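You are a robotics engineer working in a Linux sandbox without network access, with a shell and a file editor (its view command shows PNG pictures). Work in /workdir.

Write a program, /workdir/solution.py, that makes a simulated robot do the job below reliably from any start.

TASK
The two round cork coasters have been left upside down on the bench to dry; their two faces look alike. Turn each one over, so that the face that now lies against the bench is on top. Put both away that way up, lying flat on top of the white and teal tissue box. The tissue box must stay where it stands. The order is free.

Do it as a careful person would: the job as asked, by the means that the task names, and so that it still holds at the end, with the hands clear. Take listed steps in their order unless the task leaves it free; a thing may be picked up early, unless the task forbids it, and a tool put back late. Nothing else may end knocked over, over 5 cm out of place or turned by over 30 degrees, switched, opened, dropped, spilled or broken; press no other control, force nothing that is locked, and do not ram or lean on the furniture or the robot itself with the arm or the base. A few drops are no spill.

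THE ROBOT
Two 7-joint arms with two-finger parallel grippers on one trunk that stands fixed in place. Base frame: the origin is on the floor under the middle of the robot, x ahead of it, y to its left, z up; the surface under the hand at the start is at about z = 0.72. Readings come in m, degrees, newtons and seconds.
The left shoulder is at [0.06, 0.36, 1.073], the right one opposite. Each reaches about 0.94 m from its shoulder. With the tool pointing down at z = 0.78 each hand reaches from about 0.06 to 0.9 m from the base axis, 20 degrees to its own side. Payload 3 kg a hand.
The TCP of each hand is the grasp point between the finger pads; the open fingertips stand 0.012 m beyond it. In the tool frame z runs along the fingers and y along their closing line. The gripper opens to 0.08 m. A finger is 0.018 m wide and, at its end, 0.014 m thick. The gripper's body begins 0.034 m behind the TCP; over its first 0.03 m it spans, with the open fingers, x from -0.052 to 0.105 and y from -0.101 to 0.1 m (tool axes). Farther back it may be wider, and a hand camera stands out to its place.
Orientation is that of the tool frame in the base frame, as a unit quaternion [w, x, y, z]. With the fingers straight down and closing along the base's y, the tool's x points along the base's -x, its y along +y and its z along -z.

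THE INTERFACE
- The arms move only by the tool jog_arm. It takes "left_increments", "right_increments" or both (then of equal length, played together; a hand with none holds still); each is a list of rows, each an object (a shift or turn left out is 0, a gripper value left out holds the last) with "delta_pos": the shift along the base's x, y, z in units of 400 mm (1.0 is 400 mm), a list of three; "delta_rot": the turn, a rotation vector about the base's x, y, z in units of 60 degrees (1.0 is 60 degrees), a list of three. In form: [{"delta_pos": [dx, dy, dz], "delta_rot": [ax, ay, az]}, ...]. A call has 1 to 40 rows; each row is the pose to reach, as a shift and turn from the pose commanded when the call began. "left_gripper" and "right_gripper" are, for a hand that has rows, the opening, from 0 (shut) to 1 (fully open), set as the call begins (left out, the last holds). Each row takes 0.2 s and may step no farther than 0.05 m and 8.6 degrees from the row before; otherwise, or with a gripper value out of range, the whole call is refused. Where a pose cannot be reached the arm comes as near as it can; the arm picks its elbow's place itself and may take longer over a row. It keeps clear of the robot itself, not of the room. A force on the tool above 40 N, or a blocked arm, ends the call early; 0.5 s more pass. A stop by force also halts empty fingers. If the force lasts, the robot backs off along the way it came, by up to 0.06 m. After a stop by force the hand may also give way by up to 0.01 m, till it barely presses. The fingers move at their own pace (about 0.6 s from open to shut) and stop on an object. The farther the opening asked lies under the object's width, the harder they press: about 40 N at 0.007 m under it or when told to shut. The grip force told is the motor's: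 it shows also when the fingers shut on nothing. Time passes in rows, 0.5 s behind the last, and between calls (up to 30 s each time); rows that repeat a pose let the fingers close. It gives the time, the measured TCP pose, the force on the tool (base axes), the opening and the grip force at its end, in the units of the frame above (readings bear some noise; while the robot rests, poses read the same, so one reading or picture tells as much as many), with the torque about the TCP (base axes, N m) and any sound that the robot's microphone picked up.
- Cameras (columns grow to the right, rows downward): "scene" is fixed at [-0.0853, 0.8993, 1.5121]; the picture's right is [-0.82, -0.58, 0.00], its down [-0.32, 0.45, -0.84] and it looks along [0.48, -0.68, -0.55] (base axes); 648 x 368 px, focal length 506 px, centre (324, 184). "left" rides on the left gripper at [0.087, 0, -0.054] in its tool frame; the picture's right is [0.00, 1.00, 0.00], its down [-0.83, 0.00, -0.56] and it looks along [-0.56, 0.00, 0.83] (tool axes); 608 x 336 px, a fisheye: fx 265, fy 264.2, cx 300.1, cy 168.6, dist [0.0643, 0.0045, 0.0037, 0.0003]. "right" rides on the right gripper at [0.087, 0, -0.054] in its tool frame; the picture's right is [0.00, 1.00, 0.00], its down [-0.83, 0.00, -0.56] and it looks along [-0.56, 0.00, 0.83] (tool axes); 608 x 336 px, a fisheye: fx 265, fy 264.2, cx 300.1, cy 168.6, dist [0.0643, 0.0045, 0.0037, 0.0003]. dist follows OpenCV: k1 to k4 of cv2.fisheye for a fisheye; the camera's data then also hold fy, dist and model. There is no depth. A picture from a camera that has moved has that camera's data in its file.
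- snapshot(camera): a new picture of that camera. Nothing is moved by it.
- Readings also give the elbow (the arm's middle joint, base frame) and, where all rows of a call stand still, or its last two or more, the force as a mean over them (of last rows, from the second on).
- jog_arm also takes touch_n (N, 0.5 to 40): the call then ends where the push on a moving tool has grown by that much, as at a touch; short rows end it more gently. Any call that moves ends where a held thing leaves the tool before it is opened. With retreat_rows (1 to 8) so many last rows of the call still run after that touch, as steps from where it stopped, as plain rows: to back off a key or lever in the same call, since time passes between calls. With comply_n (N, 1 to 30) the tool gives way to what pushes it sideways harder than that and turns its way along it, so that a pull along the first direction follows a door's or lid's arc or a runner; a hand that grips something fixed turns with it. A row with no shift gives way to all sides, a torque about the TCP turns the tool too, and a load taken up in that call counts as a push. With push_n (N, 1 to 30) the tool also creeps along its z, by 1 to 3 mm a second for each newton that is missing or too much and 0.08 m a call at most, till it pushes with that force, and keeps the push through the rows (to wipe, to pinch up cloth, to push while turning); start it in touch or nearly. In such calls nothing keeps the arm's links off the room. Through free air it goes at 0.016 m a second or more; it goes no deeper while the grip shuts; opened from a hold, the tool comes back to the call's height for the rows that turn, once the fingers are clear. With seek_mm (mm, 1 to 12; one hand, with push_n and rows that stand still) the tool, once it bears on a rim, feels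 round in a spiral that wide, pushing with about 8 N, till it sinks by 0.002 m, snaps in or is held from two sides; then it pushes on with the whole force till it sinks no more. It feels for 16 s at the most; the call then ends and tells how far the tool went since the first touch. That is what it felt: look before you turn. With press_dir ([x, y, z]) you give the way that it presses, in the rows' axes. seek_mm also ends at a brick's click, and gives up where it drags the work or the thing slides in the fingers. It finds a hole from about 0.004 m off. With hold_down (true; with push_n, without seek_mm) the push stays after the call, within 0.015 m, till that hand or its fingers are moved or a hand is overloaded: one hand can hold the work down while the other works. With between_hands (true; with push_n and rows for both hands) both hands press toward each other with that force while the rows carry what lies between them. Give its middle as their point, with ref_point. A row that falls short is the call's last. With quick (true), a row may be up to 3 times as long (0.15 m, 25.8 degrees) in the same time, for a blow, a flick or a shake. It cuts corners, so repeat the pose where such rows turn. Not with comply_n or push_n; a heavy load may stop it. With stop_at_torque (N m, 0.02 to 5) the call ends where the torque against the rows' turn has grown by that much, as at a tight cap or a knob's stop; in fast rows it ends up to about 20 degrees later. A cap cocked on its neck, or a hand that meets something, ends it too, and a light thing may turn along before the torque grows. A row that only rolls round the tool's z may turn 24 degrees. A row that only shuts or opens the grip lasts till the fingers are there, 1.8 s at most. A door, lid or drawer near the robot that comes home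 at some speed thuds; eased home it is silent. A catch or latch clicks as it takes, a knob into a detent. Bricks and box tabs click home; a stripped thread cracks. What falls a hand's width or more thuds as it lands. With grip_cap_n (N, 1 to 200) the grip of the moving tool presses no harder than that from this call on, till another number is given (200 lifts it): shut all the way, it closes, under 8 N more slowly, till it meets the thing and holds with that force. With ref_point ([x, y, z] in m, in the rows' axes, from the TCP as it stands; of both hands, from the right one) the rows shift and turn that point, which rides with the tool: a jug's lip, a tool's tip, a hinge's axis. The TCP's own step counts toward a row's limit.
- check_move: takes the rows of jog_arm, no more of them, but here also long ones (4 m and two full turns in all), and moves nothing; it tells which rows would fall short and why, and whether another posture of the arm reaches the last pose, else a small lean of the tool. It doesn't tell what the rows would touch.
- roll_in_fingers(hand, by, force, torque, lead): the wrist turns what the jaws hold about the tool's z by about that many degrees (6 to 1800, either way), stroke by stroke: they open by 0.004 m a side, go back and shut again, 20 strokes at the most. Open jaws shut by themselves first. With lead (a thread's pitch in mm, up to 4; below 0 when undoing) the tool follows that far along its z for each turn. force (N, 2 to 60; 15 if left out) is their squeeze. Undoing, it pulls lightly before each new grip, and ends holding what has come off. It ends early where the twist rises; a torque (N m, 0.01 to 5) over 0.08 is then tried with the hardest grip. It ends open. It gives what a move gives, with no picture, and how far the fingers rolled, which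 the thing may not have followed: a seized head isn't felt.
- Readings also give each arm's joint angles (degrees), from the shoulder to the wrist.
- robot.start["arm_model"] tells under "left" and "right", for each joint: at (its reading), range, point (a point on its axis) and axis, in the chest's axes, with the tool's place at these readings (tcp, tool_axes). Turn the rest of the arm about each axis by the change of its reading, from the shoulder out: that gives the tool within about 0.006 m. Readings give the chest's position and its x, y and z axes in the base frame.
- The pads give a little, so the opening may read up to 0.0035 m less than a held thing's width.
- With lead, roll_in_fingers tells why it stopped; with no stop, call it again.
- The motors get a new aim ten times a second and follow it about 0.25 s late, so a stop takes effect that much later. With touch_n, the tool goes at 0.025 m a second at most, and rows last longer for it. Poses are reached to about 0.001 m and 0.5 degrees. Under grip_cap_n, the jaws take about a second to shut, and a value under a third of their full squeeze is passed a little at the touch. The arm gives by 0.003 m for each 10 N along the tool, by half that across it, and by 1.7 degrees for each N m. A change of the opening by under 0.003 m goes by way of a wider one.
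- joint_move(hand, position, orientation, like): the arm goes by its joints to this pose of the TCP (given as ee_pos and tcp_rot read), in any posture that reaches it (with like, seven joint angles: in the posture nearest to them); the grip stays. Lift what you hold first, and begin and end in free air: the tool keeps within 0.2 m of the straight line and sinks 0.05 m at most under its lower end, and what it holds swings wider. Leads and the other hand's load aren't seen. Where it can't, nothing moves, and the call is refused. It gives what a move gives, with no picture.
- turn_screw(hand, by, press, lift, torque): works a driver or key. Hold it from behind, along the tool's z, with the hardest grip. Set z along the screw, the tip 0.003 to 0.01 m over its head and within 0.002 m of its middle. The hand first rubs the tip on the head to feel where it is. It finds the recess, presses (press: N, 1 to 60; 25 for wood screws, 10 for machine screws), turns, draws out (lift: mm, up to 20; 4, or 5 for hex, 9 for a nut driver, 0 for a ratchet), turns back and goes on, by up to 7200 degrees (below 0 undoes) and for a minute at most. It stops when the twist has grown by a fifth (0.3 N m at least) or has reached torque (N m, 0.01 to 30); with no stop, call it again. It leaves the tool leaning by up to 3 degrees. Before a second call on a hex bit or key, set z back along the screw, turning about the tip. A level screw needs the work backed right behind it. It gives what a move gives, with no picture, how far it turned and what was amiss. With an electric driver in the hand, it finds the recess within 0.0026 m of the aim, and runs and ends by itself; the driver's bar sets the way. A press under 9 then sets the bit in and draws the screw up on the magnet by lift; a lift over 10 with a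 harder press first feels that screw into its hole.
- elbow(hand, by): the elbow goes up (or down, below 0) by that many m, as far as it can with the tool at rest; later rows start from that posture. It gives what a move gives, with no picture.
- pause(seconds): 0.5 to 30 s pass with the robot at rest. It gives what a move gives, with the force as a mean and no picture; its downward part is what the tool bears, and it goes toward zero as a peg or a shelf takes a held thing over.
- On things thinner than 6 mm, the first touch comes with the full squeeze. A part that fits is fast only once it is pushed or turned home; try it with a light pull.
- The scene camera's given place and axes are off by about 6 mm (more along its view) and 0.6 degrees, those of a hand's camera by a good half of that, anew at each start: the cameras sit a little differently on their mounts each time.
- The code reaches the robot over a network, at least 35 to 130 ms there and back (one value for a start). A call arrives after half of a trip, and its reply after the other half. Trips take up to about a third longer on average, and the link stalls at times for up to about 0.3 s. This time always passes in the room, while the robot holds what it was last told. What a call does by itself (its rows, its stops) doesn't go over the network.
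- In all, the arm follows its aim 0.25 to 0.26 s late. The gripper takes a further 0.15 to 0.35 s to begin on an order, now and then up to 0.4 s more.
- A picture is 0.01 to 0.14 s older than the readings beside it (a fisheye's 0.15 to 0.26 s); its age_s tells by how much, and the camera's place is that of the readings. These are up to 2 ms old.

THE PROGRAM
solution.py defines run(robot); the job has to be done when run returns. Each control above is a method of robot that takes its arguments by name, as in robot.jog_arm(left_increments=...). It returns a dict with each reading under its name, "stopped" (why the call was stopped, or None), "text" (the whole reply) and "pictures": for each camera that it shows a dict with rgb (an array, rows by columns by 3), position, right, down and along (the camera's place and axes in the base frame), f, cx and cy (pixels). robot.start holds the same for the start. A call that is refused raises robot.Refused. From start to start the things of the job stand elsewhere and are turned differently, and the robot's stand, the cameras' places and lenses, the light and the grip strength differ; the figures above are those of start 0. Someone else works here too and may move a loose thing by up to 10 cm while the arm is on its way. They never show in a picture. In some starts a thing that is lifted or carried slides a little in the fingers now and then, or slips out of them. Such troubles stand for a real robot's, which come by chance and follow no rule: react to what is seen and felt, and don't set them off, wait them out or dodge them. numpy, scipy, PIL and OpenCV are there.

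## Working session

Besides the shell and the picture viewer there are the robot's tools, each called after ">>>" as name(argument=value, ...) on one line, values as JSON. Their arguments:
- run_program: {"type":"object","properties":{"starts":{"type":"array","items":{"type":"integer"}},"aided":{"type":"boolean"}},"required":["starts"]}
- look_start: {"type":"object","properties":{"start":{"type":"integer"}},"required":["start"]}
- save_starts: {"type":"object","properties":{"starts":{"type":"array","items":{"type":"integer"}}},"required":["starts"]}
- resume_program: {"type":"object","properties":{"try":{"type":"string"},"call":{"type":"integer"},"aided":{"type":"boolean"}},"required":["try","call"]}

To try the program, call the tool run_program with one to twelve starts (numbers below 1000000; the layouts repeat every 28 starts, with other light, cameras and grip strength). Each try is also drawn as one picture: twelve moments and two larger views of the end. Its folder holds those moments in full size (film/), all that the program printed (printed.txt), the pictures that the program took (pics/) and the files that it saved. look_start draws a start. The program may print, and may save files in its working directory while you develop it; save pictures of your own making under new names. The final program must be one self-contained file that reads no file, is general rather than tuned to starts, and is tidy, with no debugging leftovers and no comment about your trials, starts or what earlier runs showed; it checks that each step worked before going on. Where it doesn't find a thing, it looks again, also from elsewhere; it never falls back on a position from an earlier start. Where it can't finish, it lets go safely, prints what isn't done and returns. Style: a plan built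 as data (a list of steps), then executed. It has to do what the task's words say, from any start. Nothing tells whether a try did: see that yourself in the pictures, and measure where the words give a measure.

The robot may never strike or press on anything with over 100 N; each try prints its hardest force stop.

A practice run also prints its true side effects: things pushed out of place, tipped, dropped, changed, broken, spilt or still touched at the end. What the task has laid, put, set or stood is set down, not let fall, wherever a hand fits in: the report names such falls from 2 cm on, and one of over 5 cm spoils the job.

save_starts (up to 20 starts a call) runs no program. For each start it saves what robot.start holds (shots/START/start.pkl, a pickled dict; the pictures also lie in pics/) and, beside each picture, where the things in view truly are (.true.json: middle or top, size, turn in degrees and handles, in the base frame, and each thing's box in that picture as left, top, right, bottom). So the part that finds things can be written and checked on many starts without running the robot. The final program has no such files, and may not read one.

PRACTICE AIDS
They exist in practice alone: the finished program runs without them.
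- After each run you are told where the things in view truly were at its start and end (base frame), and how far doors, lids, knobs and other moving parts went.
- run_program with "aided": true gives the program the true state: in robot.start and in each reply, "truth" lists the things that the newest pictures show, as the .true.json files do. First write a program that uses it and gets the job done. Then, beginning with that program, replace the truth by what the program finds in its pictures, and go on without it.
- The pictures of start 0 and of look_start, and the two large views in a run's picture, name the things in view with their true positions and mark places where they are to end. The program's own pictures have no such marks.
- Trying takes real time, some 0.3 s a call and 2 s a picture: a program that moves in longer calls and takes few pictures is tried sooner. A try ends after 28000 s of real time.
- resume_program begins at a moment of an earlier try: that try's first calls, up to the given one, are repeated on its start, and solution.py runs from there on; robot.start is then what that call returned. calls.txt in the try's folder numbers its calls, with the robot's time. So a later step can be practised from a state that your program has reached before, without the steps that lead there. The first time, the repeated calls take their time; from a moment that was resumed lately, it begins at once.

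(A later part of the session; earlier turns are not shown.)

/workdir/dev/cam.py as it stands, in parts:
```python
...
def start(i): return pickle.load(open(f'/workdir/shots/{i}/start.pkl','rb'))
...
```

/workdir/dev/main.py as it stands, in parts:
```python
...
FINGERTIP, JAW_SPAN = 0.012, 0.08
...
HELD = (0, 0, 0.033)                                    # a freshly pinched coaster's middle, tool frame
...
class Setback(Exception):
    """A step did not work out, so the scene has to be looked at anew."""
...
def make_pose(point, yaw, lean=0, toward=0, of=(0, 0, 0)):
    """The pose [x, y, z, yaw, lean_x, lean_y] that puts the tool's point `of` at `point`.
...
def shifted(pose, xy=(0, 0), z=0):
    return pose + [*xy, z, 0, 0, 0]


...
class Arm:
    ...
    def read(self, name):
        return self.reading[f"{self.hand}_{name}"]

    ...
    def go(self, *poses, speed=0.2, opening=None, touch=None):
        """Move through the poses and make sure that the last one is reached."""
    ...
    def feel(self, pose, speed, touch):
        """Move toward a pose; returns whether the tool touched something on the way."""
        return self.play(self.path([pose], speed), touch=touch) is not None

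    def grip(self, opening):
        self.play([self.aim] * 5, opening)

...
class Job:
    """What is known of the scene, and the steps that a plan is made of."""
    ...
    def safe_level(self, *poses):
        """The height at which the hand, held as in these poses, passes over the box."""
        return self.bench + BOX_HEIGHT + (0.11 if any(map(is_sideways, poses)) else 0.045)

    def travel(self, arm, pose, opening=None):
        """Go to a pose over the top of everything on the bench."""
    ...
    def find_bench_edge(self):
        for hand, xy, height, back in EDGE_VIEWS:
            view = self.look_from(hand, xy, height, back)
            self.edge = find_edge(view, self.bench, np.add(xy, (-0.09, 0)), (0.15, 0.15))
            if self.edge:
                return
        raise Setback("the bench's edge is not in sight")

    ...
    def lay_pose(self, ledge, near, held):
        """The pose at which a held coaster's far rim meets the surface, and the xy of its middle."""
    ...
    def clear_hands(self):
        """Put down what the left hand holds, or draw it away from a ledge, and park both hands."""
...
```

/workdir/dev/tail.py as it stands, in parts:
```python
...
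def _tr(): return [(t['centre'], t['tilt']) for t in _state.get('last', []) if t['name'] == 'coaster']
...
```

```bash
cd /workdir; grep -v "as much as was asked" runs/024_start123/printed.txt | cut -c1-700; echo; grep -n "stops so far" runs/024_start123/printed.txt | awk -F"stops so far: " '{split($2,a,","); if(a[1]!=p){print substr($0,1,330)}; p=a[1]}'
```

```text
0.2 0 [(732.3, -0.2, 16.2), (732.5, 0.1, 16.2), (732.5, 0.7, 16.2), (732.4, -0.8, 16.2), (732.3, 0.0, 16.2), (732.2, 0.6, 16.2), (732.4, 0.7, 16.2), (732.2, 0.3, 16.2), (732.4, 1.0, 16.2), (732.3, 0.2, 16.2), (732.2, 0.8, 16.2), (732.4, -0.2, 16.2), (732.3, -0.7, 16.2), (732.5, 0.9, 16.2), (732.4, -0.2, 16.2), (732.6, 0.0, 16.2), (732.3, 0.5, 16.2), (732.3, -0.2, 16.2), (732.3, -0.1, 16.2), (732.2, 0.4, 16.2)]
0 0 11 ['stops so far: 1, the hardest at 40 N', 'stopped in row 15 (right hand): the force on the tool passed its limit at 40 N (the readings are from after the stop); the commanded pose is now the measured one']
0 0 13 ['stops so far: 2, the hardest at 40 N', 'stopped in row 15 (right hand): the force on the tool passed its limit at 40 N (the readings are from after the stop); the commanded pose is now the measured one']
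0 0 [(732.4, -0.3, 0.0), (732.4, 1.9, 0.0), (732.4, 0.3, 0.0), (732.1, 0.1, 0.0), (732.3, -0.4, 0.0), (732.5, 0.2, 0.0), (732.3, 0.2, 0.0), (732.2, 1.8, 0.0), (732.4, 0.0, 0.0), (732.5, 0.6, 0.0), (732.2, -0.7, 0.0), (732.4, -0.1, 13.9), (732.3, -0.8, 0.0), (732.5, 0.8, 0.0), (732.2, 0.4, 0.0), (732.4, 0.5, 0.0), (732.5, -0.2, 0.0), (732.3, -0.4, 0.0), (732.1, 0.3, 0.0), (732.5, -0.5, 0.0)]
0.6 0 [(732.6, 0.7, 47.6), (732.5, 0.1, 47.6), (732.6, 1.0, 47.6), (732.5, 0.1, 47.6), (732.7, 0.7, 47.6), (732.5, 1.0, 47.6), (732.4, -0.3, 47.6), (732.6, 0.2, 47.6), (732.5, 0.3, 47.6), (732.3, -0.1, 47.6), (732.4, 0.6, 47.6), (732.4, 0.4, 47.6), (732.4, 0.9, 47.6), (732.3, 0.5, 47.6), (732.5, 0.9, 47.6), (732.4, 1.0, 47.6), (732.2, -0.5, 47.6), (732.3, 0.8, 47.6), (732.3, 0.5, 47.6), (732.5, 1.1, 47.6)]
0.2 8 [(733.5, 0.5, 15.7), (733.4, -0.6, 15.7), (733.5, 0.1, 15.7), (733.5, -0.7, 15.7), (733.4, 0.6, 15.7), (733.6, 0.1, 15.7), (733.5, 0.2, 15.7), (733.4, -0.9, 15.7), (733.4, 1.0, 15.7), (733.8, 0.2, 15.7), (733.7, 0.8, 15.7), (733.6, -0.1, 15.7), (733.3, 0.2, 15.7), (733.3, -0.1, 15.7), (733.4, 1.0, 15.7), (733.5, 0.7, 15.7), (733.5, 1.1, 15.7), (733.6, -0.3, 15.7), (733.5, 0.1, 15.7), (733.4, -0.7, 15.7)]

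2:0 0 11 ['stops so far: 1, the hardest at 40 N', 'stopped in row 15 (right hand): the force on the tool passed its limit at 40 N (the readings are from after the stop); the commanded pose is now the measured one']
4:0 0 13 ['stops so far: 2, the hardest at 40 N', 'stopped in row 15 (right hand): the force on the tool passed its limit at 40 N (the readings are from after the stop); the commanded pose is now the measured one']
```

```bash
cd /workdir; python - <<'E'
s=open('/workdir/dev/main.py').read()
s+='''
def run(robot):
    job=Job(robot); job.clear_hands(); job.find_bench_edge(); arm=job.arms["right"]
    rng=np.random.default_rng(int(abs(robot.start["right_ee_pos"][0])*1e4))
    for opening,lean,toward in ((0,0,0),(0,8,180),(0.2,0,0),(0.2,8,180),(0.6,0,0),(0.6,8,180)):
        out=[];spikes=0
        for i in range(45):
            spot=job.edge.spot(np.array([0.4,-0.3+rng.uniform(-0.01,0.01)]),0.1+rng.uniform(-0.01,0.01))
            above=make_pose((*spot,0.72+0.004+rng.uniform(0,0.001)),0,lean,toward,of=(0,0,FINGERTIP))
            if i==0: job.travel(arm,shifted(above,z=0.02),opening=opening)
            arm.go(above,speed=0.02)
            arm.feel(shifted(above,z=-0.012),0.002,2)
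            r=arm.reading
            out.append((r["right_ee_pos"][2]*1000,r["right_grip_width"]*1000))
            spikes+="as much as was asked" not in str(r["stopped"])
        out=np.array(out)
        print(opening,lean,"spikes",spikes,"z",out[:,0].mean().round(2),out[:,0].std().round(2),"width range",np.ptp(out[:,1]).round(1))
'''
open('/workdir/solution.py','w').write(s)
E
```

```text
(no output)
```

>>> run_program(starts=[123,4,114], aided=true)

```text
start 123: the program ran to its end; ended at 1261 s after 550 calls; force stops 2, the hardest at 40 N; side effects: none; picture: runs/025_start123/film.png
truly, at the start (base frame, m): coaster middle [0.637, -0.009, 0.723], turned -90.0 degrees; tissue box middle [0.518, 0.188, 0.756], turned -97.0 degrees; coaster middle [0.632, -0.13, 0.723], turned -90.0 degrees; room key middle [0.815, -0.25, 0.721], turned -90.0 degrees; coiled ivory cable small plug middle [0.893, -0.035, 0.732], turned -177.0 degrees
truly, at the end (base frame, m): coaster middle [0.637, -0.009, 0.723], turned -90.0 degrees; tissue box middle [0.518, 0.188, 0.756], turned -97.0 degrees; coaster middle [0.632, -0.13, 0.723], turned -90.0 degrees; right bench drawer middle [0.644, -0.399, 0.593], slid to 0.0 (shut 0.0, open 0.36); room key middle [0.815, -0.25, 0.721], turned -90.0 degrees; left white pillow middle [0.926, 0.561, 0.792]
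truly, parts that move: right bench drawer slides from 0 (shut) to 360 (open) mm: 0 at the start, 0 to 0 on the way, 0 at the end
0 0 spikes 0 z 732.35 0.11 width range 0.0
0 8 spikes 0 z 733.47 0.12 width range 0.0
0.2 0 spikes 2 z 732.38 0.14 width range 0.1
0.2 8 spikes 0 z 733.47 0.13 width range 0.0
0.6 0 spikes 0 z 732.44 0.11 width range 0.0
0.6 8 spikes 0 z 733.5 0.12 width range 0.0

start 4: the program ran to its end; ended at 1255 s after 551 calls; force stops 10, the hardest at 40 N; side effects: none; picture: runs/025_start4/film.png
truly, at the start (base frame, m): coaster middle [0.587, -0.009, 0.723], turned -90.0 degrees; tissue box middle [0.515, 0.356, 0.756], turned -33.0 degrees; coaster middle [0.582, -0.13, 0.723], turned -90.0 degrees; room key middle [0.765, -0.25, 0.721], turned -90.0 degrees; left bench drawer middle [0.594, 0.198, 0.593], slid to 0.0 (shut 0.0, open 0.36); right bench drawer middle [0.594, -0.399, 0.593], slid to 0.0 (shut 0.0, open 0.36); coiled ivory cable small plug middle [0.843, -0.034, 0.732], turned -177.0 degrees; left white pillow middle [0.875, 0.561, 0.792]; coiled ivory cable middle [0.867, -0.018, 0.727]
truly, at the end (base frame, m): coaster middle [0.587, -0.009, 0.723], turned -90.0 degrees; tissue box middle [0.515, 0.356, 0.756], turned -33.0 degrees; coaster middle [0.582, -0.13, 0.723], turned -90.0 degrees; room key middle [0.765, -0.25, 0.721], turned -90.0 degrees; left white pillow middle [0.875, 0.561, 0.792]
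truly, parts that move: left bench drawer slides from 0 (shut) to 360 (open) mm: 0 at the start, 0 to 0 on the way, 0 at the end; right bench drawer slides from 0 (shut) to 360 (open) mm: 0 at the start, 0 to 0 on the way, 0 at the end
0 0 spikes 1 z 732.41 0.12 width range 14.0
0 8 spikes 1 z 733.43 0.13 width range 0.0
0.2 0 spikes 0 z 732.37 0.13 width range 0.0
0.2 8 spikes 2 z 733.46 0.11 width range 0.0
0.6 0 spikes 4 z 732.38 0.12 width range 0.0
0.6 8 spikes 2 z 733.47 0.13 width range 0.3

start 114: the program ran to its end; ended at 1288 s after 550 calls; force stops 2, the hardest at 40 N; side effects: none; picture: runs/025_start114/film.png
truly, at the start (base frame, m): coaster middle [0.687, -0.009, 0.723], turned -90.0 degrees; tissue box middle [0.605, 0.364, 0.756], turned 36.0 degrees; coaster middle [0.682, -0.13, 0.723], turned -90.0 degrees; left bench drawer middle [0.694, 0.198, 0.593], slid to 0.0 (shut 0.0, open 0.36); room key middle [0.865, -0.25, 0.721], turned -90.0 degrees
truly, at the end (base frame, m): coaster middle [0.687, -0.009, 0.723], turned -90.0 degrees; tissue box middle [0.605, 0.364, 0.756], turned 36.0 degrees; coaster middle [0.682, -0.13, 0.723], turned -90.0 degrees; right bench drawer middle [0.694, -0.399, 0.593], slid to 0.0 (shut 0.0, open 0.36); room key middle [0.865, -0.25, 0.721], turned -90.0 degrees
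truly, parts that move: left bench drawer slides from 0 (shut) to 360 (open) mm: 0 at the start, 0 to 0 on the way, 0 at the end; right bench drawer slides from 0 (shut) to 360 (open) mm: 0 at the start, 0 to 0 on the way, 0 at the end
0 0 spikes 2 z 732.32 0.12 width range 0.0
0 8 spikes 0 z 733.43 0.11 width range 0.0
0.2 0 spikes 0 z 732.36 0.1 width range 0.0
0.2 8 spikes 0 z 733.47 0.14 width range 0.0
0.6 0 spikes 0 z 732.4 0.14 width range 0.5
0.6 8 spikes 0 z 733.47 0.13 width range 0.0
```

```bash
cd /workdir; cat > dev/drop.py <<'E'


# ---- development only: let go of a coaster on the way to the box, to practise the recovery
_lay = Job.lay
_drop = {'n': 0, 'done': False}
def _lay_drop(s, ledge, near):
    arm = s.arms['left']
    rng = np.random.default_rng(int(abs(arm.robot.start['right_ee_pos'][0]) * 1e4))
    which, share = rng.integers(1, 3), rng.uniform(0.45, 1.0)
    _drop['n'] += 1
    if not _drop['done'] and _drop['n'] == which and ledge is not s.edge:
        _drop['done'] = True
        pose, _ = s.lay_pose(ledge, near, HELD); pose = shifted(pose, z=0.045)
        level = s.safe_level(arm.aim, pose)
        up, over = (shifted(p, z=max(0, level - p[2])) for p in (arm.aim, pose))
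        arm.go(up, up + (over - up) * share)
        arm.grip(0.6); arm.grip(0)
        print('dropped coaster', which, 'at', round(share, 2), _tr())
        raise Setback('test drop')
    return _lay(s, ledge, near)
Job.lay = _lay_drop
E
cat dev/main.py dev/tail.py dev/drop.py > solution.py; python -c "import ast;ast.parse(open('solution.py').read())"
```

```text
(no output)
```

>>> run_program(starts=[56,58,60,62,65,67,70,72,74,76,79,81], aided=true)

```text
start 56: the program ran to its end; ended at 491 s after 217 calls; force stops 0; side effects: coaster was dropped, not set down; picture: runs/026_start56/film.png
truly, at the start (base frame, m): coaster middle [0.587, -0.009, 0.723], turned -90.0 degrees; tissue box middle [0.518, 0.287, 0.756], turned -83.0 degrees; coaster middle [0.582, -0.13, 0.723], turned -90.0 degrees; room key middle [0.765, -0.25, 0.721], turned -90.0 degrees; coiled ivory cable small plug middle [0.843, -0.035, 0.732], turned -177.0 degrees; right bench drawer middle [0.594, -0.399, 0.593], slid to 0.0 (shut 0.0, open 0.36); coiled ivory cable middle [0.867, -0.018, 0.727]; coiled ivory cable wide plug middle [0.886, -0.027, 0.735], turned -162.0 degrees; left bench drawer middle [0.594, 0.198, 0.593], slid to 0.0 (shut 0.0, open 0.36); clear organiser box middle [0.897, -0.02, 0.733], turned -90.0 degrees; front left coiled white cable wide plug middle [0.851, 0.05, 0.735], turned 25.0 degrees; front left coiled white cable middle [0.869, 0.045, 0.727]; red cable middle [1.003, -0.277, 0.722]; front left coiled white cable small plug middle [0.88, 0.066, 0.733], turned 40.0 degrees
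truly, at the end (base frame, m): coaster middle [0.515, 0.367, 0.795], turned 176.0 degrees; tissue box middle [0.518, 0.311, 0.756], turned -85.0 degrees; coaster middle [0.535, 0.144, 0.723], turned 176.0 degrees; left white pillow middle [0.876, 0.561, 0.792]; room key middle [0.765, -0.25, 0.721], turned -90.0 degrees
truly, parts that move: right bench drawer slides from 0 (shut) to 360 (open) mm: 0 at the start, 0 to 0 on the way, 0 at the end; left bench drawer slides from 0 (shut) to 360 (open) mm: 0 at the start, 0 to 0 on the way, 0 at the end; organiser box lid turns from 0 (shut) to 200 (open) degrees: 188.4 at the start, 188.4 to 188.4 on the way, 188.4 at the end
dropped coaster 1 at 0.83 [([0.587, -0.009, 0.723], 180), ([0.539, 0.165, 0.769], 102)]
Setback: test drop.
Setback: a coaster has been moved.
Setback: there is no room to push a coaster.
Setback: there is no room to push a coaster.
Not done: the coasters are not both seen lying turned over on the box.
time 491.0 calls 217

start 58: the program ran to its end; ended at 361 s after 156 calls; force stops 0; side effects: coaster was dropped, not set down; picture: runs/026_start58/film.png
truly, at the start (base frame, m): coaster middle [0.687, -0.009, 0.723], turned -90.0 degrees; tissue box middle [0.605, 0.364, 0.756], turned 36.0 degrees; coaster middle [0.682, -0.13, 0.723], turned -90.0 degrees; room key middle [0.865, -0.25, 0.721], turned -90.0 degrees; left bench drawer middle [0.694, 0.198, 0.593], slid to 0.0 (shut 0.0, open 0.36)
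truly, at the end (base frame, m): coaster middle [0.651, 0.397, 0.795], turned 127.0 degrees; tissue box middle [0.605, 0.364, 0.756], turned 36.0 degrees; coaster middle [0.106, 0.18, 0.049], turned 84.0 degrees
truly, parts that move: left bench drawer slides from 0 (shut) to 360 (open) mm: 0 at the start, 0 to 0 on the way, 0 at the end; right bench drawer slides from 0 (shut) to 360 (open) mm: 0 at the start, 0 to 0 on the way, 0 at the end
dropped coaster 1 at 0.9 [([0.687, -0.009, 0.723], 180), ([0.533, 0.262, 0.841], 75)]
Setback: test drop.
Not done: 1 coaster(s) not found on the bench or the box.
time 360.9 calls 156

start 60: the program ran to its end; ended at 483 s after 204 calls; force stops 1, the hardest at 42 N; side effects: coaster was dropped, not set down; picture: runs/026_start60/film.png
truly, at the start (base frame, m): coaster middle [0.587, -0.009, 0.723], turned -90.0 degrees; tissue box middle [0.515, 0.356, 0.756], turned -33.0 degrees; coaster middle [0.582, -0.13, 0.723], turned -90.0 degrees; room key middle [0.765, -0.25, 0.721], turned -90.0 degrees
truly, at the end (base frame, m): coaster middle [0.664, 0.172, 0.723], turned -142.0 degrees; tissue box middle [0.516, 0.357, 0.756], turned -33.0 degrees; coaster middle [0.469, 0.388, 0.795], turned 148.0 degrees; left white pillow middle [0.876, 0.561, 0.792]; room key middle [0.765, -0.25, 0.721], turned -90.0 degrees
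truly, parts that move: right bench drawer slides from 0 (shut) to 360 (open) mm: 0 at the start, 0 to 0 on the way, 0 at the end; left bench drawer slides from 0 (shut) to 360 (open) mm: 0 at the start, 0 to 0 on the way, 0 at the end
Setback: a coaster has been moved.
Setback: the left arm was stopped (stopped in row 2 (left hand): the held thing left the tool; the commanded pose is now the measured one).
dropped coaster 2 at 0.66 [([0.58, 0.193, 0.723], 180), ([0.469, 0.388, 0.795], 0)]
Setback: test drop.
Setback: the right arm was stopped (stopped in row 20 (right hand): the force on the tool changed by as much as was asked; the commanded pose now lies on the row's line, as far along as the tool got).
Setback: the left arm was stopped (stopped in row 5 (left hand): the force on the tool passed its limit at 42 N (the readings are from after the stop); the commanded pose is now the measured one).
Not done: the coasters are not both seen lying turned over on the box.
time 483.4 calls 204

start 62: the program ran to its end; ended at 432 s after 197 calls; force stops 0; side effects: coaster was dropped, not set down; picture: runs/026_start62/film.png
truly, at the start (base frame, m): coaster middle [0.637, 0.041, 0.723], turned -90.0 degrees; tissue box middle [0.569, 0.457, 0.756], turned 111.0 degrees; coaster middle [0.632, -0.08, 0.723], turned -90.0 degrees; room key middle [0.815, -0.2, 0.721], turned -90.0 degrees; right bench drawer middle [0.644, -0.349, 0.593], slid to 0.0 (shut 0.0, open 0.36); left bench drawer middle [0.644, 0.248, 0.593], slid to 0.0 (shut 0.0, open 0.36); coiled ivory cable small plug middle [0.893, 0.015, 0.732], turned -177.0 degrees
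truly, at the end (base frame, m): coaster middle [0.548, 0.508, 0.795], turned -158.0 degrees; tissue box middle [0.569, 0.457, 0.756], turned 111.0 degrees; coaster middle [0.592, 0.288, 0.723], turned -164.0 degrees
truly, parts that move: right bench drawer slides from 0 (shut) to 360 (open) mm: 0 at the start, 0 to 0 on the way, 0 at the end; left bench drawer slides from 0 (shut) to 360 (open) mm: 0 at the start, 0 to 0 on the way, 0 at the end; organiser box lid turns from 0 (shut) to 200 (open) degrees: 188.4 at the start, 188.4 to 188.4 on the way, 188.4 at the end
dropped coaster 1 at 0.73 [([0.637, 0.041, 0.723], 180), ([0.592, 0.288, 0.723], 180)]
Setback: test drop.
Setback: there is no room to push a coaster.
Setback: there is no room to push a coaster.
Setback: there is no room to push a coaster.
Setback: there is no room to push a coaster.
Not done: the coasters are not both seen lying turned over on the box.
time 431.6 calls 197

start 65: the program ran to its end; ended at 337 s after 144 calls; force stops 0; side effects: none; picture: runs/026_start65/film.png
truly, at the start (base frame, m): coaster middle [0.687, -0.009, 0.723], turned -90.0 degrees; tissue box middle [0.572, 0.345, 0.756], turned -125.0 degrees; coaster middle [0.682, -0.13, 0.723], turned -90.0 degrees; room key middle [0.865, -0.25, 0.721], turned -90.0 degrees; left bench drawer middle [0.694, 0.198, 0.593], slid to 0.0 (shut 0.0, open 0.36); right bench drawer middle [0.694, -0.399, 0.593], slid to 0.0 (shut 0.0, open 0.36)
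truly, at the end (base frame, m): coaster middle [0.51, 0.228, 0.766], turned 146.0 degrees; tissue box middle [0.573, 0.346, 0.756], turned -125.0 degrees; coaster middle [0.606, 0.391, 0.795], turned 142.0 degrees
truly, parts that move: left bench drawer slides from 0 (shut) to 360 (open) mm: 0 at the start, 0 to 0 on the way, 0 at the end; right bench drawer slides from 0 (shut) to 360 (open) mm: 0 at the start, 0 to 0 on the way, 0 at the end
Setback: a coaster has been moved.
dropped coaster 2 at 0.96 [([0.527, 0.247, 0.84], 73), ([0.606, 0.391, 0.795], 0)]
Setback: test drop.
Not done: 1 coaster(s) not found on the bench or the box.
time 336.6 calls 144

start 67: the program ran to its end; ended at 435 s after 179 calls; force stops 0; side effects: none; picture: runs/026_start67/film.png
truly, at the start (base frame, m): coaster middle [0.637, -0.009, 0.723], turned -90.0 degrees; tissue box middle [0.518, 0.188, 0.756], turned -97.0 degrees; coaster middle [0.632, -0.13, 0.723], turned -90.0 degrees; room key middle [0.815, -0.25, 0.721], turned -90.0 degrees
truly, at the end (base frame, m): coaster middle [0.526, 0.244, 0.795], turned 170.0 degrees; tissue box middle [0.518, 0.188, 0.756], turned -97.0 degrees; coaster middle [0.494, 0.023, 0.723], turned 164.0 degrees; room key middle [0.815, -0.25, 0.721], turned -90.0 degrees; left white pillow middle [0.926, 0.561, 0.792]
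truly, parts that move: right bench drawer slides from 0 (shut) to 360 (open) mm: 0 at the start, 0 to 0 on the way, 0 at the end; left bench drawer slides from 0 (shut) to 360 (open) mm: 0 at the start, 0 to 0 on the way, 0 at the end
dropped coaster 1 at 0.95 [([0.637, -0.009, 0.723], 180), ([0.509, 0.083, 0.841], 75)]
Setback: test drop.
Setback: there is no room to push a coaster.
Setback: there is no room to push a coaster.
Setback: there is no room to push a coaster.
Not done: the coasters are not both seen lying turned over on the box.
time 434.5 calls 179

start 70: the program ran to its end; ended at 607 s after 246 calls; force stops 0; side effects: none; picture: runs/026_start70/film.png
truly, at the start (base frame, m): coaster middle [0.637, -0.009, 0.723], turned -90.0 degrees; tissue box middle [0.562, 0.235, 0.756], turned 24.0 degrees; coaster middle [0.632, -0.13, 0.723], turned -90.0 degrees; room key middle [0.815, -0.25, 0.721], turned -90.0 degrees; right bench drawer middle [0.644, -0.399, 0.593], slid to 0.0 (shut 0.0, open 0.36); left bench drawer middle [0.644, 0.198, 0.593], slid to 0.0 (shut 0.0, open 0.36)
truly, at the end (base frame, m): coaster middle [0.508, -0.028, 0.723], turned -174.0 degrees; tissue box middle [0.562, 0.235, 0.756], turned 24.0 degrees; coaster middle [0.613, 0.259, 0.795], turned 116.0 degrees; room key middle [0.815, -0.25, 0.721], turned -90.0 degrees; left white pillow middle [0.926, 0.561, 0.792]
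truly, parts that move: right bench drawer slides from 0 (shut) to 360 (open) mm: 0 at the start, 0 to 0 on the way, 0 at the end; left bench drawer slides from 0 (shut) to 360 (open) mm: 0 at the start, 0 to 0 on the way, 0 at the end
Setback: a coaster has been moved.
Setback: the left arm was stopped (stopped in row 17 (left hand): the held thing left the tool; the commanded pose is now the measured one).
dropped coaster 2 at 0.6 [([0.566, 0.106, 0.723], 180), ([0.613, 0.259, 0.795], 0)]
Setback: test drop.
Setback: the right arm was stopped (stopped in row 11 (right hand): the force on the tool changed by as much as was asked; the commanded pose now lies on the row's line, as far along as the tool got).
Setback: the left arm was stopped (stopped in row 22 (left hand): the held thing left the tool; the commanded pose is now the measured one).
Not done: the coasters are not both seen lying turned over on the box.
time 606.9 calls 246

start 72: the program ran to its end; ended at 489 s after 220 calls; force stops 0; side effects: none; picture: runs/026_start72/film.png
truly, at the start (base frame, m): coaster middle [0.637, -0.009, 0.723], turned -90.0 degrees; tissue box middle [0.561, 0.393, 0.756], turned -175.0 degrees; coaster middle [0.632, -0.13, 0.723], turned -90.0 degrees; room key middle [0.815, -0.25, 0.721], turned -90.0 degrees; left bench drawer middle [0.644, 0.198, 0.593], slid to 0.0 (shut 0.0, open 0.36); coiled ivory cable small plug middle [0.893, -0.035, 0.732], turned -177.0 degrees
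truly, at the end (base frame, m): coaster middle [0.584, 0.273, 0.723], turned 171.0 degrees; tissue box middle [0.561, 0.393, 0.756], turned -175.0 degrees; coaster middle [0.617, 0.398, 0.795], turned -179.0 degrees; room key middle [0.815, -0.25, 0.721], turned -90.0 degrees; left white pillow middle [0.926, 0.561, 0.792]
truly, parts that move: left bench drawer slides from 0 (shut) to 360 (open) mm: 0 at the start, 0 to 0 on the way, 0 at the end; right bench drawer slides from 0 (shut) to 360 (open) mm: 0 at the start, 0 to 0 on the way, 0 at the end; organiser box lid turns from 0 (shut) to 200 (open) degrees: 188.4 at the start, 188.4 to 188.4 on the way, 188.4 at the end
Setback: a coaster has been moved.
dropped coaster 2 at 0.75 [([0.523, 0.274, 0.723], 180), ([0.617, 0.398, 0.795], 0)]
Setback: test drop.
Setback: the left arm was stopped (stopped in row 4 (left hand): the force on the tool changed by as much as was asked; the commanded pose now lies on the row's line, as far along as the tool got).
Setback: there is no room to push a coaster.
Setback: there is no room to push a coaster.
Not done: the coasters are not both seen lying turned over on the box.
time 489.4 calls 220

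start 74: the program ran to its end; ended at 333 s after 138 calls; force stops 0; side effects: coaster on the floor; coaster was dropped, not set down; picture: runs/026_start74/film.png
truly, at the start (base frame, m): coaster middle [0.687, -0.009, 0.723], turned -90.0 degrees; tissue box middle [0.591, 0.208, 0.756], turned 24.0 degrees; coaster middle [0.682, -0.13, 0.723], turned -90.0 degrees; room key middle [0.865, -0.25, 0.721], turned -90.0 degrees; left bench drawer middle [0.694, 0.198, 0.593], slid to 0.0 (shut 0.0, open 0.36); right bench drawer middle [0.694, -0.399, 0.593], slid to 0.0 (shut 0.0, open 0.36); coiled ivory cable small plug middle [0.943, -0.035, 0.732], turned -177.0 degrees
truly, at the end (base frame, m): coaster middle [0.239, 0.164, 0.003], turned -4.0 degrees; tissue box middle [0.591, 0.208, 0.756], turned 24.0 degrees; coaster middle [0.641, 0.233, 0.795], turned 115.0 degrees
truly, parts that move: left bench drawer slides from 0 (shut) to 360 (open) mm: 0 at the start, 0 to 0 on the way, 0 at the end; right bench drawer slides from 0 (shut) to 360 (open) mm: 0 at the start, 0 to 0 on the way, 0 at the end; organiser box lid turns from 0 (shut) to 200 (open) degrees: 188.4 at the start, 188.4 to 188.4 on the way, 188.4 at the end
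dropped coaster 2 at 0.68 [([0.239, 0.164, 0.003], 0), ([0.641, 0.233, 0.795], 0)]
Setback: test drop.
Not done: 1 coaster(s) not found on the bench or the box.
time 333.1 calls 138

start 76: the program ran to its end; ended at 452 s after 191 calls; force stops 0; side effects: coaster was dropped, not set down; picture: runs/026_start76/film.png
truly, at the start (base frame, m): coaster middle [0.687, 0.041, 0.723], turned -90.0 degrees; tissue box middle [0.632, 0.317, 0.756], turned 124.0 degrees; coaster middle [0.682, -0.08, 0.723], turned -90.0 degrees; room key middle [0.865, -0.2, 0.721], turned -90.0 degrees
truly, at the end (base frame, m): 
truly, parts that move: right bench drawer slides from 0 (shut) to 360 (open) mm: 0 at the start, 0 to 0 on the way, 0 at the end; left bench drawer slides from 0 (shut) to 360 (open) mm: 0 at the start, 0 to 0 on the way, 0 at the end; organiser box lid turns from 0 (shut) to 200 (open) degrees: 188.4 at the start, 188.4 to 188.4 on the way, 188.4 at the end
Setback: a coaster has been moved.
dropped coaster 2 at 0.54 [([0.682, 0.138, 0.723], 180), ([0.599, 0.365, 0.795], 0)]
Setback: test drop.
Setback: there is no room to push a coaster.
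Setback: there is no room to push a coaster.
Setback: there is no room to push a coaster.
Not done: the coasters are not both seen lying turned over on the box.
time 452.4 calls 191

start 79: the program ran to its end; ended at 563 s after 233 calls; force stops 0; side effects: none; picture: runs/026_start79/film.png
truly, at the start (base frame, m): coaster middle [0.587, -0.009, 0.723], turned -90.0 degrees; tissue box middle [0.443, 0.395, 0.756], turned 74.0 degrees; coaster middle [0.582, -0.13, 0.723], turned -90.0 degrees; left bench drawer middle [0.594, 0.198, 0.593], slid to 0.0 (shut 0.0, open 0.36); room key middle [0.765, -0.25, 0.721], turned -90.0 degrees
truly, at the end (base frame, m): coaster middle [0.426, 0.342, 0.795], turned 162.0 degrees; tissue box middle [0.443, 0.395, 0.756], turned 74.0 degrees; coaster middle [0.458, 0.449, 0.795], turned -124.0 degrees; left white pillow middle [0.876, 0.561, 0.792]; room key middle [0.765, -0.25, 0.721], turned -90.0 degrees
truly, parts that move: left bench drawer slides from 0 (shut) to 360 (open) mm: 0 at the start, 0 to 0 on the way, 0 at the end; right bench drawer slides from 0 (shut) to 360 (open) mm: 0 at the start, 0 to 0 on the way, 0 at the end; organiser box lid turns from 0 (shut) to 200 (open) degrees: 188.4 at the start, 188.4 to 188.4 on the way, 188.4 at the end
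dropped coaster 1 at 0.91 [([0.587, -0.009, 0.723], 180), ([0.394, 0.192, 0.723], 0)]
Setback: test drop.
Setback: the left arm was stopped (stopped in row 8 (left hand): the force on the tool changed by as much as was asked; the commanded pose now lies on the row's line, as far along as the tool got).
Both coasters lie turned over on the tissue box.
time 562.6 calls 233

start 81: the program ran to its end; ended at 428 s after 176 calls; force stops 0; side effects: coaster was dropped, not set down; picture: runs/026_start81/film.png
truly, at the start (base frame, m): coaster middle [0.587, -0.009, 0.723], turned -90.0 degrees; tissue box middle [0.482, 0.178, 0.756], turned -159.0 degrees; coaster middle [0.582, -0.13, 0.723], turned -90.0 degrees; room key middle [0.765, -0.25, 0.721], turned -90.0 degrees; front left coiled white cable wide plug middle [0.851, 0.05, 0.735], turned 25.0 degrees; front left coiled white cable small plug middle [0.88, 0.066, 0.733], turned 40.0 degrees; front left coiled white cable middle [0.869, 0.045, 0.727]; coiled ivory cable small plug middle [0.843, -0.035, 0.732], turned -177.0 degrees; back left coiled white cable small plug middle [0.912, 0.057, 0.735], turned 137.0 degrees; coiled ivory cable middle [0.867, -0.018, 0.727]; back left coiled white cable wide plug middle [0.926, 0.029, 0.734], turned 119.0 degrees; back left coiled white cable middle [0.932, 0.049, 0.727]
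truly, at the end (base frame, m): coaster middle [0.536, 0.075, 0.723], turned 174.0 degrees; tissue box middle [0.482, 0.178, 0.756], turned -159.0 degrees; coaster middle [0.534, 0.199, 0.795], turned -162.0 degrees; left white pillow middle [0.876, 0.561, 0.792]; room key middle [0.765, -0.25, 0.721], turned -90.0 degrees
truly, parts that move: right bench drawer slides from 0 (shut) to 360 (open) mm: 0 at the start, 0 to 0 on the way, 0 at the end; left bench drawer slides from 0 (shut) to 360 (open) mm: 0 at the start, 0 to 0 on the way, 0 at the end; organiser box lid turns from 0 (shut) to 200 (open) degrees: 188.4 at the start, 188.4 to 188.4 on the way, 188.4 at the end
Setback: a coaster has been moved.
dropped coaster 2 at 0.5 [([0.536, 0.075, 0.723], 180), ([0.534, 0.199, 0.795], 0)]
Setback: test drop.
Setback: there is no room to push a coaster.
Setback: there is no room to push a coaster.
Setback: there is no room to push a coaster.
Not done: the coasters are not both seen lying turned over on the box.
time 428.1 calls 176
```

```bash
cd /workdir; for s in 56 60 62 67; do echo "=== $s"; awk '/test drop/{f=1} f' runs/026_start$s/log.txt | grep -E "PUSH|SETBACK|STEP (bring|slide|pinch|lay)|!!" | cut -c1-260; done
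```

```text
=== 56
[ 64  155.2] SETBACK Setback('test drop') [([0.587, -0.009, 0.723], 180), ([0.539, 0.165, 0.769], 102)]
[ 86  191.7] STEP bring_near_ledge [Coaster(xy=array([ 0.5871, -0.0095]), on_box=False, turned=np.False_)]
[ 86  191.7]   PUSH right 0.6 [ 0.5871 -0.0095] -> [ 0.4896 -0.009 ] [-0.2565  0.      0.    ]
[ 96  214.1] STEP bring_over_ledge [Coaster(xy=array([ 0.4896, -0.0095]), on_box=False, turned=np.False_)]
[ 96  214.1]   PUSH right 0.6 [ 0.4896 -0.0095] -> [ 0.3966 -0.0104] [0.5 0.  0. ]
[104  233.1] STEP pinch [Coaster(xy=array([ 0.3973, -0.0111]), on_box=False, turned=np.False_)]
[116  271.8] STEP lay_on_box [Coaster(xy=array([ 0.3973, -0.0111]), on_box=False, turned=True), array([0.5128, 0.3431])]
[120  284.3]    jog left 12 [0.5348, 0.1682, 0.8383] w 0.0056 F [0.4, -0.2, -0.2] q [12, 51, 32, 95, -58, 111, 73] !!["stopped in row 10 (left hand): the force on the tool changed by as much as was asked; the commanded pose now lies on the row's line, as far a
[124  287.7]    jog left 7 [0.5329, 0.1673, 0.8374] w 0.0056 F [0.0, 0.2, -0.5] q [13, 51, 31, 95, -58, 111, 74] !!["stopped in row 2 (left hand): the force on the tool changed by as much as was asked; the commanded pose now lies on the row's line, as far alon
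[130  299.1] STEP slide [Coaster(xy=array([0.5262, 0.1919]), on_box=True, turned=True), array([0.5128, 0.3431]), 0.003]
[130  299.1]   PUSH left 0.6 [0.5262 0.1919] -> [0.5128 0.3431] [-84.953   0.      0.   ]
[134  307.9] SETBACK Setback('a coaster has been moved') [([0.523, 0.196, 0.812], 21), ([0.534, 0.164, 0.768], 104)]
[155  344.6] STEP slide [Coaster(xy=array([0.5267, 0.1918]), on_box=True, turned=np.True_), array([0.5262, 0.2312]), 0.003]
[155  344.6]   PUSH right 0.6 [0.5267 0.1918] -> [0.5262 0.2312] [90.6895  0.      0.    ]
[166  370.7]   PUSH left 0.6 [0.5232 0.2274] -> [0.5262 0.2312] [-127.8623    0.        0.    ]
[190  423.3] STEP slide [Coaster(xy=array([0.5273, 0.2307]), on_box=True, turned=np.True_), array([0.5146, 0.3662]), 0.003]
[190  423.3]   PUSH left 0.6 [0.5273 0.2307] -> [0.5146 0.3662] [-84.6534   0.       0.    ]
[201  453.4] STEP bring_near_ledge [Coaster(xy=array([0.5353, 0.1429]), on_box=False, turned=np.False_)]
[201  453.4] SETBACK Setback('there is no room to push a coaster') [([0.515, 0.367, 0.795], 0), ([0.535, 0.144, 0.723], 180)]
[215  482.9] STEP bring_near_ledge [Coaster(xy=array([0.535 , 0.1426]), on_box=False, turned=np.False_)]
[215  482.9] SETBACK Setback('there is no room to push a coaster') [([0.515, 0.367, 0.795], 0), ([0.535, 0.144, 0.723], 180)]
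=== 60
[167  400.9] SETBACK Setback('test drop') [([0.58, 0.193, 0.723], 180), ([0.469, 0.388, 0.795], 0)]
[180  424.1] STEP bring_near_ledge [Coaster(xy=array([0.5808, 0.1928]), on_box=False, turned=np.False_)]
[180  424.1]   PUSH right 0 [0.5808 0.1928] -> [0.687  0.1644] [75.      3.6235 13.523 ]
[187  445.3]    jog right 26 [0.5975, 0.1866, 0.7369] w 0.0001 F [-0.1, 0.6, 0.3] q [32, 64, 16, 75, -12, 31, -27] !!["stopped in row 20 (right hand): the force on the tool changed by as much as was asked; the commanded pose now lies on the row's line, as far 
[187  445.3] SETBACK Setback("the right arm was stopped (stopped in row 20 (right hand): the force on the tool changed by as much as was asked; the commanded pose now lies on the row's line, as far along as the tool got)") [([0.664, 0.172, 0.723], 180), ([0.46
[200  471.1] STEP bring_near_ledge [Coaster(xy=array([0.6645, 0.1717]), on_box=False, turned=np.False_)]
[200  471.1]   PUSH left 0 [0.6645 0.1717] -> [ 0.4892 -0.009 ] [-44.1332 -10.0481   9.7486]
[202  479.3]    jog left 7 [0.7218, 0.2158, 0.7806] w 0.0045 F [-3.2, -3.4, 9.4] q [9, 51, 7, 84, -19, 56, -18] !!['stopped in row 5 (left hand): the force on the tool passed its limit at 42 N (the readings are from after the stop); the commanded pose is now t
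[202  479.3] SETBACK Setback('the left arm was stopped (stopped in row 5 (left hand): the force on the tool passed its limit at 42 N (the readings are from after the stop); the commanded pose is now the measured one)') [([0.664, 0.172, 0.723], 180), ([0.469, 0
=== 62
[ 64  154.3] SETBACK Setback('test drop') [([0.637, 0.041, 0.723], 180), ([0.592, 0.288, 0.723], 180)]
[ 85  190.2] STEP bring_near_ledge [Coaster(xy=array([0.636 , 0.0414]), on_box=False, turned=np.False_)]
[ 85  190.2]   PUSH right 0.6 [0.636  0.0414] -> [ 0.5394 -0.01  ] [28.0158  0.      0.    ]
[ 95  215.0] STEP bring_over_ledge [Coaster(xy=array([ 0.5386, -0.0097]), on_box=False, turned=np.False_)]
[ 95  215.0]   PUSH right 0.6 [ 0.5386 -0.0097] -> [ 0.4454 -0.0097] [0. 0. 0.]
[103  233.8] STEP pinch [Coaster(xy=array([ 0.4436, -0.0103]), on_box=False, turned=np.False_)]
[115  273.1] STEP lay_on_box [Coaster(xy=array([ 0.4436, -0.0103]), on_box=False, turned=True), array([0.5476, 0.5078])]
[128  301.6] STEP slide [Coaster(xy=array([0.6018, 0.366 ]), on_box=True, turned=True), array([0.5476, 0.5078]), 0.003]
[128  301.6]   PUSH left 0.6 [0.6018 0.366 ] -> [0.5476 0.5078] [-69.0641   0.       0.    ]
[138  327.4] STEP bring_near_ledge [Coaster(xy=array([0.5901, 0.2867]), on_box=False, turned=np.False_)]
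[138  327.4] SETBACK Setback('there is no room to push a coaster') [([0.548, 0.508, 0.795], 0), ([0.592, 0.288, 0.723], 180)]
[157  359.8] STEP bring_near_ledge [Coaster(xy=array([0.5902, 0.2865]), on_box=False, turned=np.False_)]
[157  359.8] SETBACK Setback('there is no room to push a coaster') [([0.548, 0.508, 0.795], 0), ([0.592, 0.288, 0.723], 180)]
[176  392.7] STEP bring_near_ledge [Coaster(xy=array([0.5904, 0.2866]), on_box=False, turned=np.False_)]
[176  392.7] SETBACK Setback('there is no room to push a coaster') [([0.548, 0.508, 0.795], 0), ([0.592, 0.288, 0.723], 180)]
[195  425.5] STEP bring_near_ledge [Coaster(xy=array([0.5904, 0.2866]), on_box=False, turned=np.False_)]
[195  425.5] SETBACK Setback('there is no room to push a coaster') [([0.548, 0.508, 0.795], 0), ([0.592, 0.288, 0.723], 180)]
=== 67
[ 64  159.7] SETBACK Setback('test drop') [([0.637, -0.009, 0.723], 180), ([0.509, 0.083, 0.841], 75)]
[ 86  198.5] STEP bring_near_ledge [Coaster(xy=array([ 0.6368, -0.0095]), on_box=False, turned=np.False_)]
[ 86  198.5]   PUSH right 0 [ 0.6368 -0.0095] -> [ 0.5397 -0.085 ] [127.87   0.     0.  ]
[ 96  228.9] STEP bring_over_ledge [Coaster(xy=array([ 0.5375, -0.0803]), on_box=False, turned=np.False_)]
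[ 96  228.9]   PUSH right 0.6 [ 0.5375 -0.0803] -> [ 0.4467 -0.0811] [0.5 0.  0. ]
[104  248.0] STEP pinch [Coaster(xy=array([ 0.4469, -0.0825]), on_box=False, turned=np.False_)]
[116  286.5] STEP lay_on_box [Coaster(xy=array([ 0.4469, -0.0825]), on_box=False, turned=True), array([0.5265, 0.2439])]
[128  313.5] STEP slide [Coaster(xy=array([0.5069, 0.094 ]), on_box=True, turned=True), array([0.5265, 0.2439]), 0.003]
[128  313.5]   PUSH left 0.6 [0.5069 0.094 ] -> [0.5265 0.2439] [-97.4588   0.       0.    ]
[149  363.6] STEP bring_near_ledge [Coaster(xy=array([0.4936, 0.0224]), on_box=False, turned=np.True_)]
[149  363.6] SETBACK Setback('there is no room to push a coaster') [([0.526, 0.244, 0.795], 0), ([0.494, 0.023, 0.723], 0)]
[163  395.6] STEP bring_near_ledge [Coaster(xy=array([0.4936, 0.0222]), on_box=False, turned=np.True_)]
[163  395.6] SETBACK Setback('there is no room to push a coaster') [([0.526, 0.244, 0.795], 0), ([0.494, 0.023, 0.723], 0)]
[177  427.5] STEP bring_near_ledge [Coaster(xy=array([0.4937, 0.0221]), on_box=False, turned=np.True_)]
[177  427.5] SETBACK Setback('there is no room to push a coaster') [([0.526, 0.244, 0.795], 0), ([0.494, 0.023, 0.723], 0)]
```

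```bash
cd /workdir; for s in 70 72 76 79 81; do echo "=== $s"; awk '/test drop/{f=1} f' runs/026_start$s/log.txt | grep -E "PUSH|SETBACK|!!" | cut -c1-260; done; python dev/sm.py '026_start60' | cut -c1-300
```

```text
=== 70
[166  402.7] SETBACK Setback('test drop') [([0.566, 0.106, 0.723], 180), ([0.613, 0.259, 0.795], 0)]
[180  431.5]   PUSH right 0 [0.5657 0.1054] -> [0.4704 0.0504] [120.      -7.      12.1244]
[185  447.1]    jog right 26 [0.5918, 0.1182, 0.7372] w 0.0 F [-0.1, 1.0, 0.4] q [13, 63, 33, 83, -24, 40, -72] !!["stopped in row 11 (right hand): the force on the tool changed by as much as was asked; the commanded pose now lies on the row's line, as far alo
[185  447.1] SETBACK Setback("the right arm was stopped (stopped in row 11 (right hand): the force on the tool changed by as much as was asked; the commanded pose now lies on the row's line, as far along as the tool got)") [([0.531, 0.086, 0.723], 180), ([0.61
[199  476.2]   PUSH right 0 [0.5315 0.0851] -> [0.4795 0.0551] [120.      -7.      12.1244]
[207  501.6]   PUSH right 0 [0.48   0.0561] -> [0.5012 0.0349] [45.      9.8995  9.8995]
[215  519.3]   PUSH right 0.6 [0.501  0.0354] -> [ 0.5315 -0.015 ] [121.2051 -10.3621  17.1064]
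[225  544.5]   PUSH right 0.6 [ 0.5317 -0.0149] -> [ 0.4464 -0.0149] [0. 0. 0.]
[244  601.0]    jog left 22 [0.5056, -0.0167, 0.8286] w 0.0 F [0.6, -0.2, 0.1] q [13, 37, 38, 131, -129, 74, 38] !!['stopped in row 22 (left hand): the held thing left the tool; the commanded pose is now the measured one']
[244  601.0] SETBACK Setback('the left arm was stopped (stopped in row 22 (left hand): the held thing left the tool; the commanded pose is now the measured one)') [([0.508, -0.028, 0.723], 0), ([0.613, 0.259, 0.795], 0)]
=== 72
[134  321.2] SETBACK Setback('test drop') [([0.523, 0.274, 0.723], 180), ([0.617, 0.398, 0.795], 0)]
[153  353.9]   PUSH right 0 [0.5244 0.2732] -> [0.5544 0.2732] [90.  0. 14.]
[165  383.7]   PUSH right 0 [0.5553 0.2729] -> [0.5853 0.2729] [90.  0. 14.]
[177  410.2]   PUSH left 0 [0.5853 0.2719] -> [0.5253 0.2719] [90.  0. 14.]
[180  418.2]    jog left 12 [0.6596, 0.2693, 0.7634] w 0.0001 F [-1.0, -1.0, 3.2] q [30, 42, -19, 111, -3, 32, 107] !!["stopped in row 4 (left hand): the force on the tool changed by as much as was asked; the commanded pose now lies on the row's line, as far a
[180  418.2] SETBACK Setback("the left arm was stopped (stopped in row 4 (left hand): the force on the tool changed by as much as was asked; the commanded pose now lies on the row's line, as far along as the tool got)") [([0.584, 0.273, 0.723], 180), ([0.617, 
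[199  450.6] SETBACK Setback('there is no room to push a coaster') [([0.584, 0.273, 0.723], 180), ([0.617, 0.398, 0.795], 0)]
[218  483.3] SETBACK Setback('there is no room to push a coaster') [([0.584, 0.273, 0.723], 180), ([0.617, 0.398, 0.795], 0)]
=== 76
[131  315.3] SETBACK Setback('test drop') [([0.682, 0.138, 0.723], 180), ([0.599, 0.365, 0.795], 0)]
[145  343.7]   PUSH right 0 [0.6834 0.1395] -> [0.7134 0.1395] [90.  0. 14.]
[153  365.9]   PUSH left 0.6 [0.714  0.1385] -> [0.7218 0.1675] [75.  0.  0.]
[163  389.6] SETBACK Setback('there is no room to push a coaster') []
[176  416.2] SETBACK Setback('there is no room to push a coaster') []
[189  444.9] SETBACK Setback('there is no room to push a coaster') []
=== 79
[ 64  158.8] SETBACK Setback('test drop') [([0.587, -0.009, 0.723], 180), ([0.394, 0.192, 0.723], 0)]
[ 84  200.5]   PUSH right 0 [0.3952 0.1918] -> [0.4164 0.1706] [45.      9.8995  9.8995]
[ 96  229.1]   PUSH left 0.6 [0.416  0.1715] -> [ 0.4088 -0.07  ] [-91.7038   0.892   29.9867]
[101  240.9]    jog left 40 [0.4173, 0.2001, 0.7379] w 0.0475 F [-0.6, -0.5, 0.0] q [17, 28, 12, 140, -53, 42, -14] !!["stopped in row 8 (left hand): the force on the tool changed by as much as was asked; the commanded pose now lies on the row's line, as far a
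[101  240.9] SETBACK Setback("the left arm was stopped (stopped in row 8 (left hand): the force on the tool changed by as much as was asked; the commanded pose now lies on the row's line, as far along as the tool got)") [([0.587, -0.009, 0.723], 180), ([0.416,
[121  283.4]   PUSH right 0.6 [0.4171 0.1502] -> [ 0.4171 -0.07  ] [90.  0. 10.]
[134  319.7]   PUSH right 0.6 [ 0.4165 -0.0687] -> [ 0.3958 -0.0687] [0. 0. 0.]
[164  390.0]   PUSH left 0.6 [0.4145 0.304 ] -> [0.458  0.4483] [-106.7618    0.        0.    ]
[175  421.4]   PUSH right 0.6 [ 0.5862 -0.0081] -> [ 0.4898 -0.01  ] [1.1051 0.     0.    ]
[185  442.4]   PUSH right 0.6 [ 0.4894 -0.009 ] -> [ 0.3948 -0.009 ] [0. 0. 0.]
[217  527.3]   PUSH left 0.6 [0.4143 0.3058] -> [0.4264 0.3408] [-109.0464    0.        0.    ]
=== 81
[132  328.7] SETBACK Setback('test drop') [([0.536, 0.075, 0.723], 180), ([0.534, 0.199, 0.795], 0)]
[146  358.8] SETBACK Setback('there is no room to push a coaster') [([0.536, 0.075, 0.723], 180), ([0.534, 0.199, 0.795], 0)]
[160  390.2] SETBACK Setback('there is no room to push a coaster') [([0.536, 0.075, 0.723], 180), ([0.534, 0.199, 0.795], 0)]
[174  420.1] SETBACK Setback('there is no room to push a coaster') [([0.536, 0.075, 0.723], 180), ([0.534, 0.199, 0.795], 0)]
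026_start60 tilts ['180', '0'] print [0.75] like 0.18 0.89 held [(-3, 0, 33)] confirm 0.66 2.9 
     [ 33   72.9] bring_near_ledge: 'a coaster has been moved') [([0.587, -0.009, 0.723], 180), ([0.553, -0.173 before [([0.587, -0.009, 0.723], 180), ([0.582, -0.13, 0.723], 180)] after [([0.587, -0.009, 0.723], 180), ([0.553, -0.173, 0.723], 180)] 
     [130  311.8] turn_over: 'the left arm was stopped (stopped in row 2 (left hand): the held thing lef before [([0.488, -0.011, 0.817], 160), ([0.468, 0.388, 0.795], 0)] after [([0.469, -0.06, 0.723], 0), ([0.468, 0.388, 0.795], 0)] 
     [167  400.9] lay_on_box: 'test drop') [([0.58, 0.193, 0.723], 180), ([0.469, 0.388, 0.795], 0)] before [([0.487, -0.059, 0.818], 20), ([0.468, 0.388, 0.795], 0)] after [([0.58, 0.193, 0.723], 180), ([0.469, 0.388, 0.795], 0)] 
     [187  445.3] bring_near_ledge: "the right arm was stopped (stopped in row 20 (right hand): the force on th before [([0.58, 0.193, 0.723], 180), ([0.469, 0.388, 0.795], 0)] after [([0.664, 0.172, 0.723], 180), ([0.469, 0.388, 0.795], 0)] 
     [202  479.3] bring_near_ledge: 'the left arm was stopped (stopped in row 5 (left hand): the force on the t before [([0.664, 0.172, 0.723], 180), ([0.469, 0.388, 0.795], 0)] after [([0.664, 0.172, 0.723], 180), ([0.469, 0.388, 0.795], 0)]
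```

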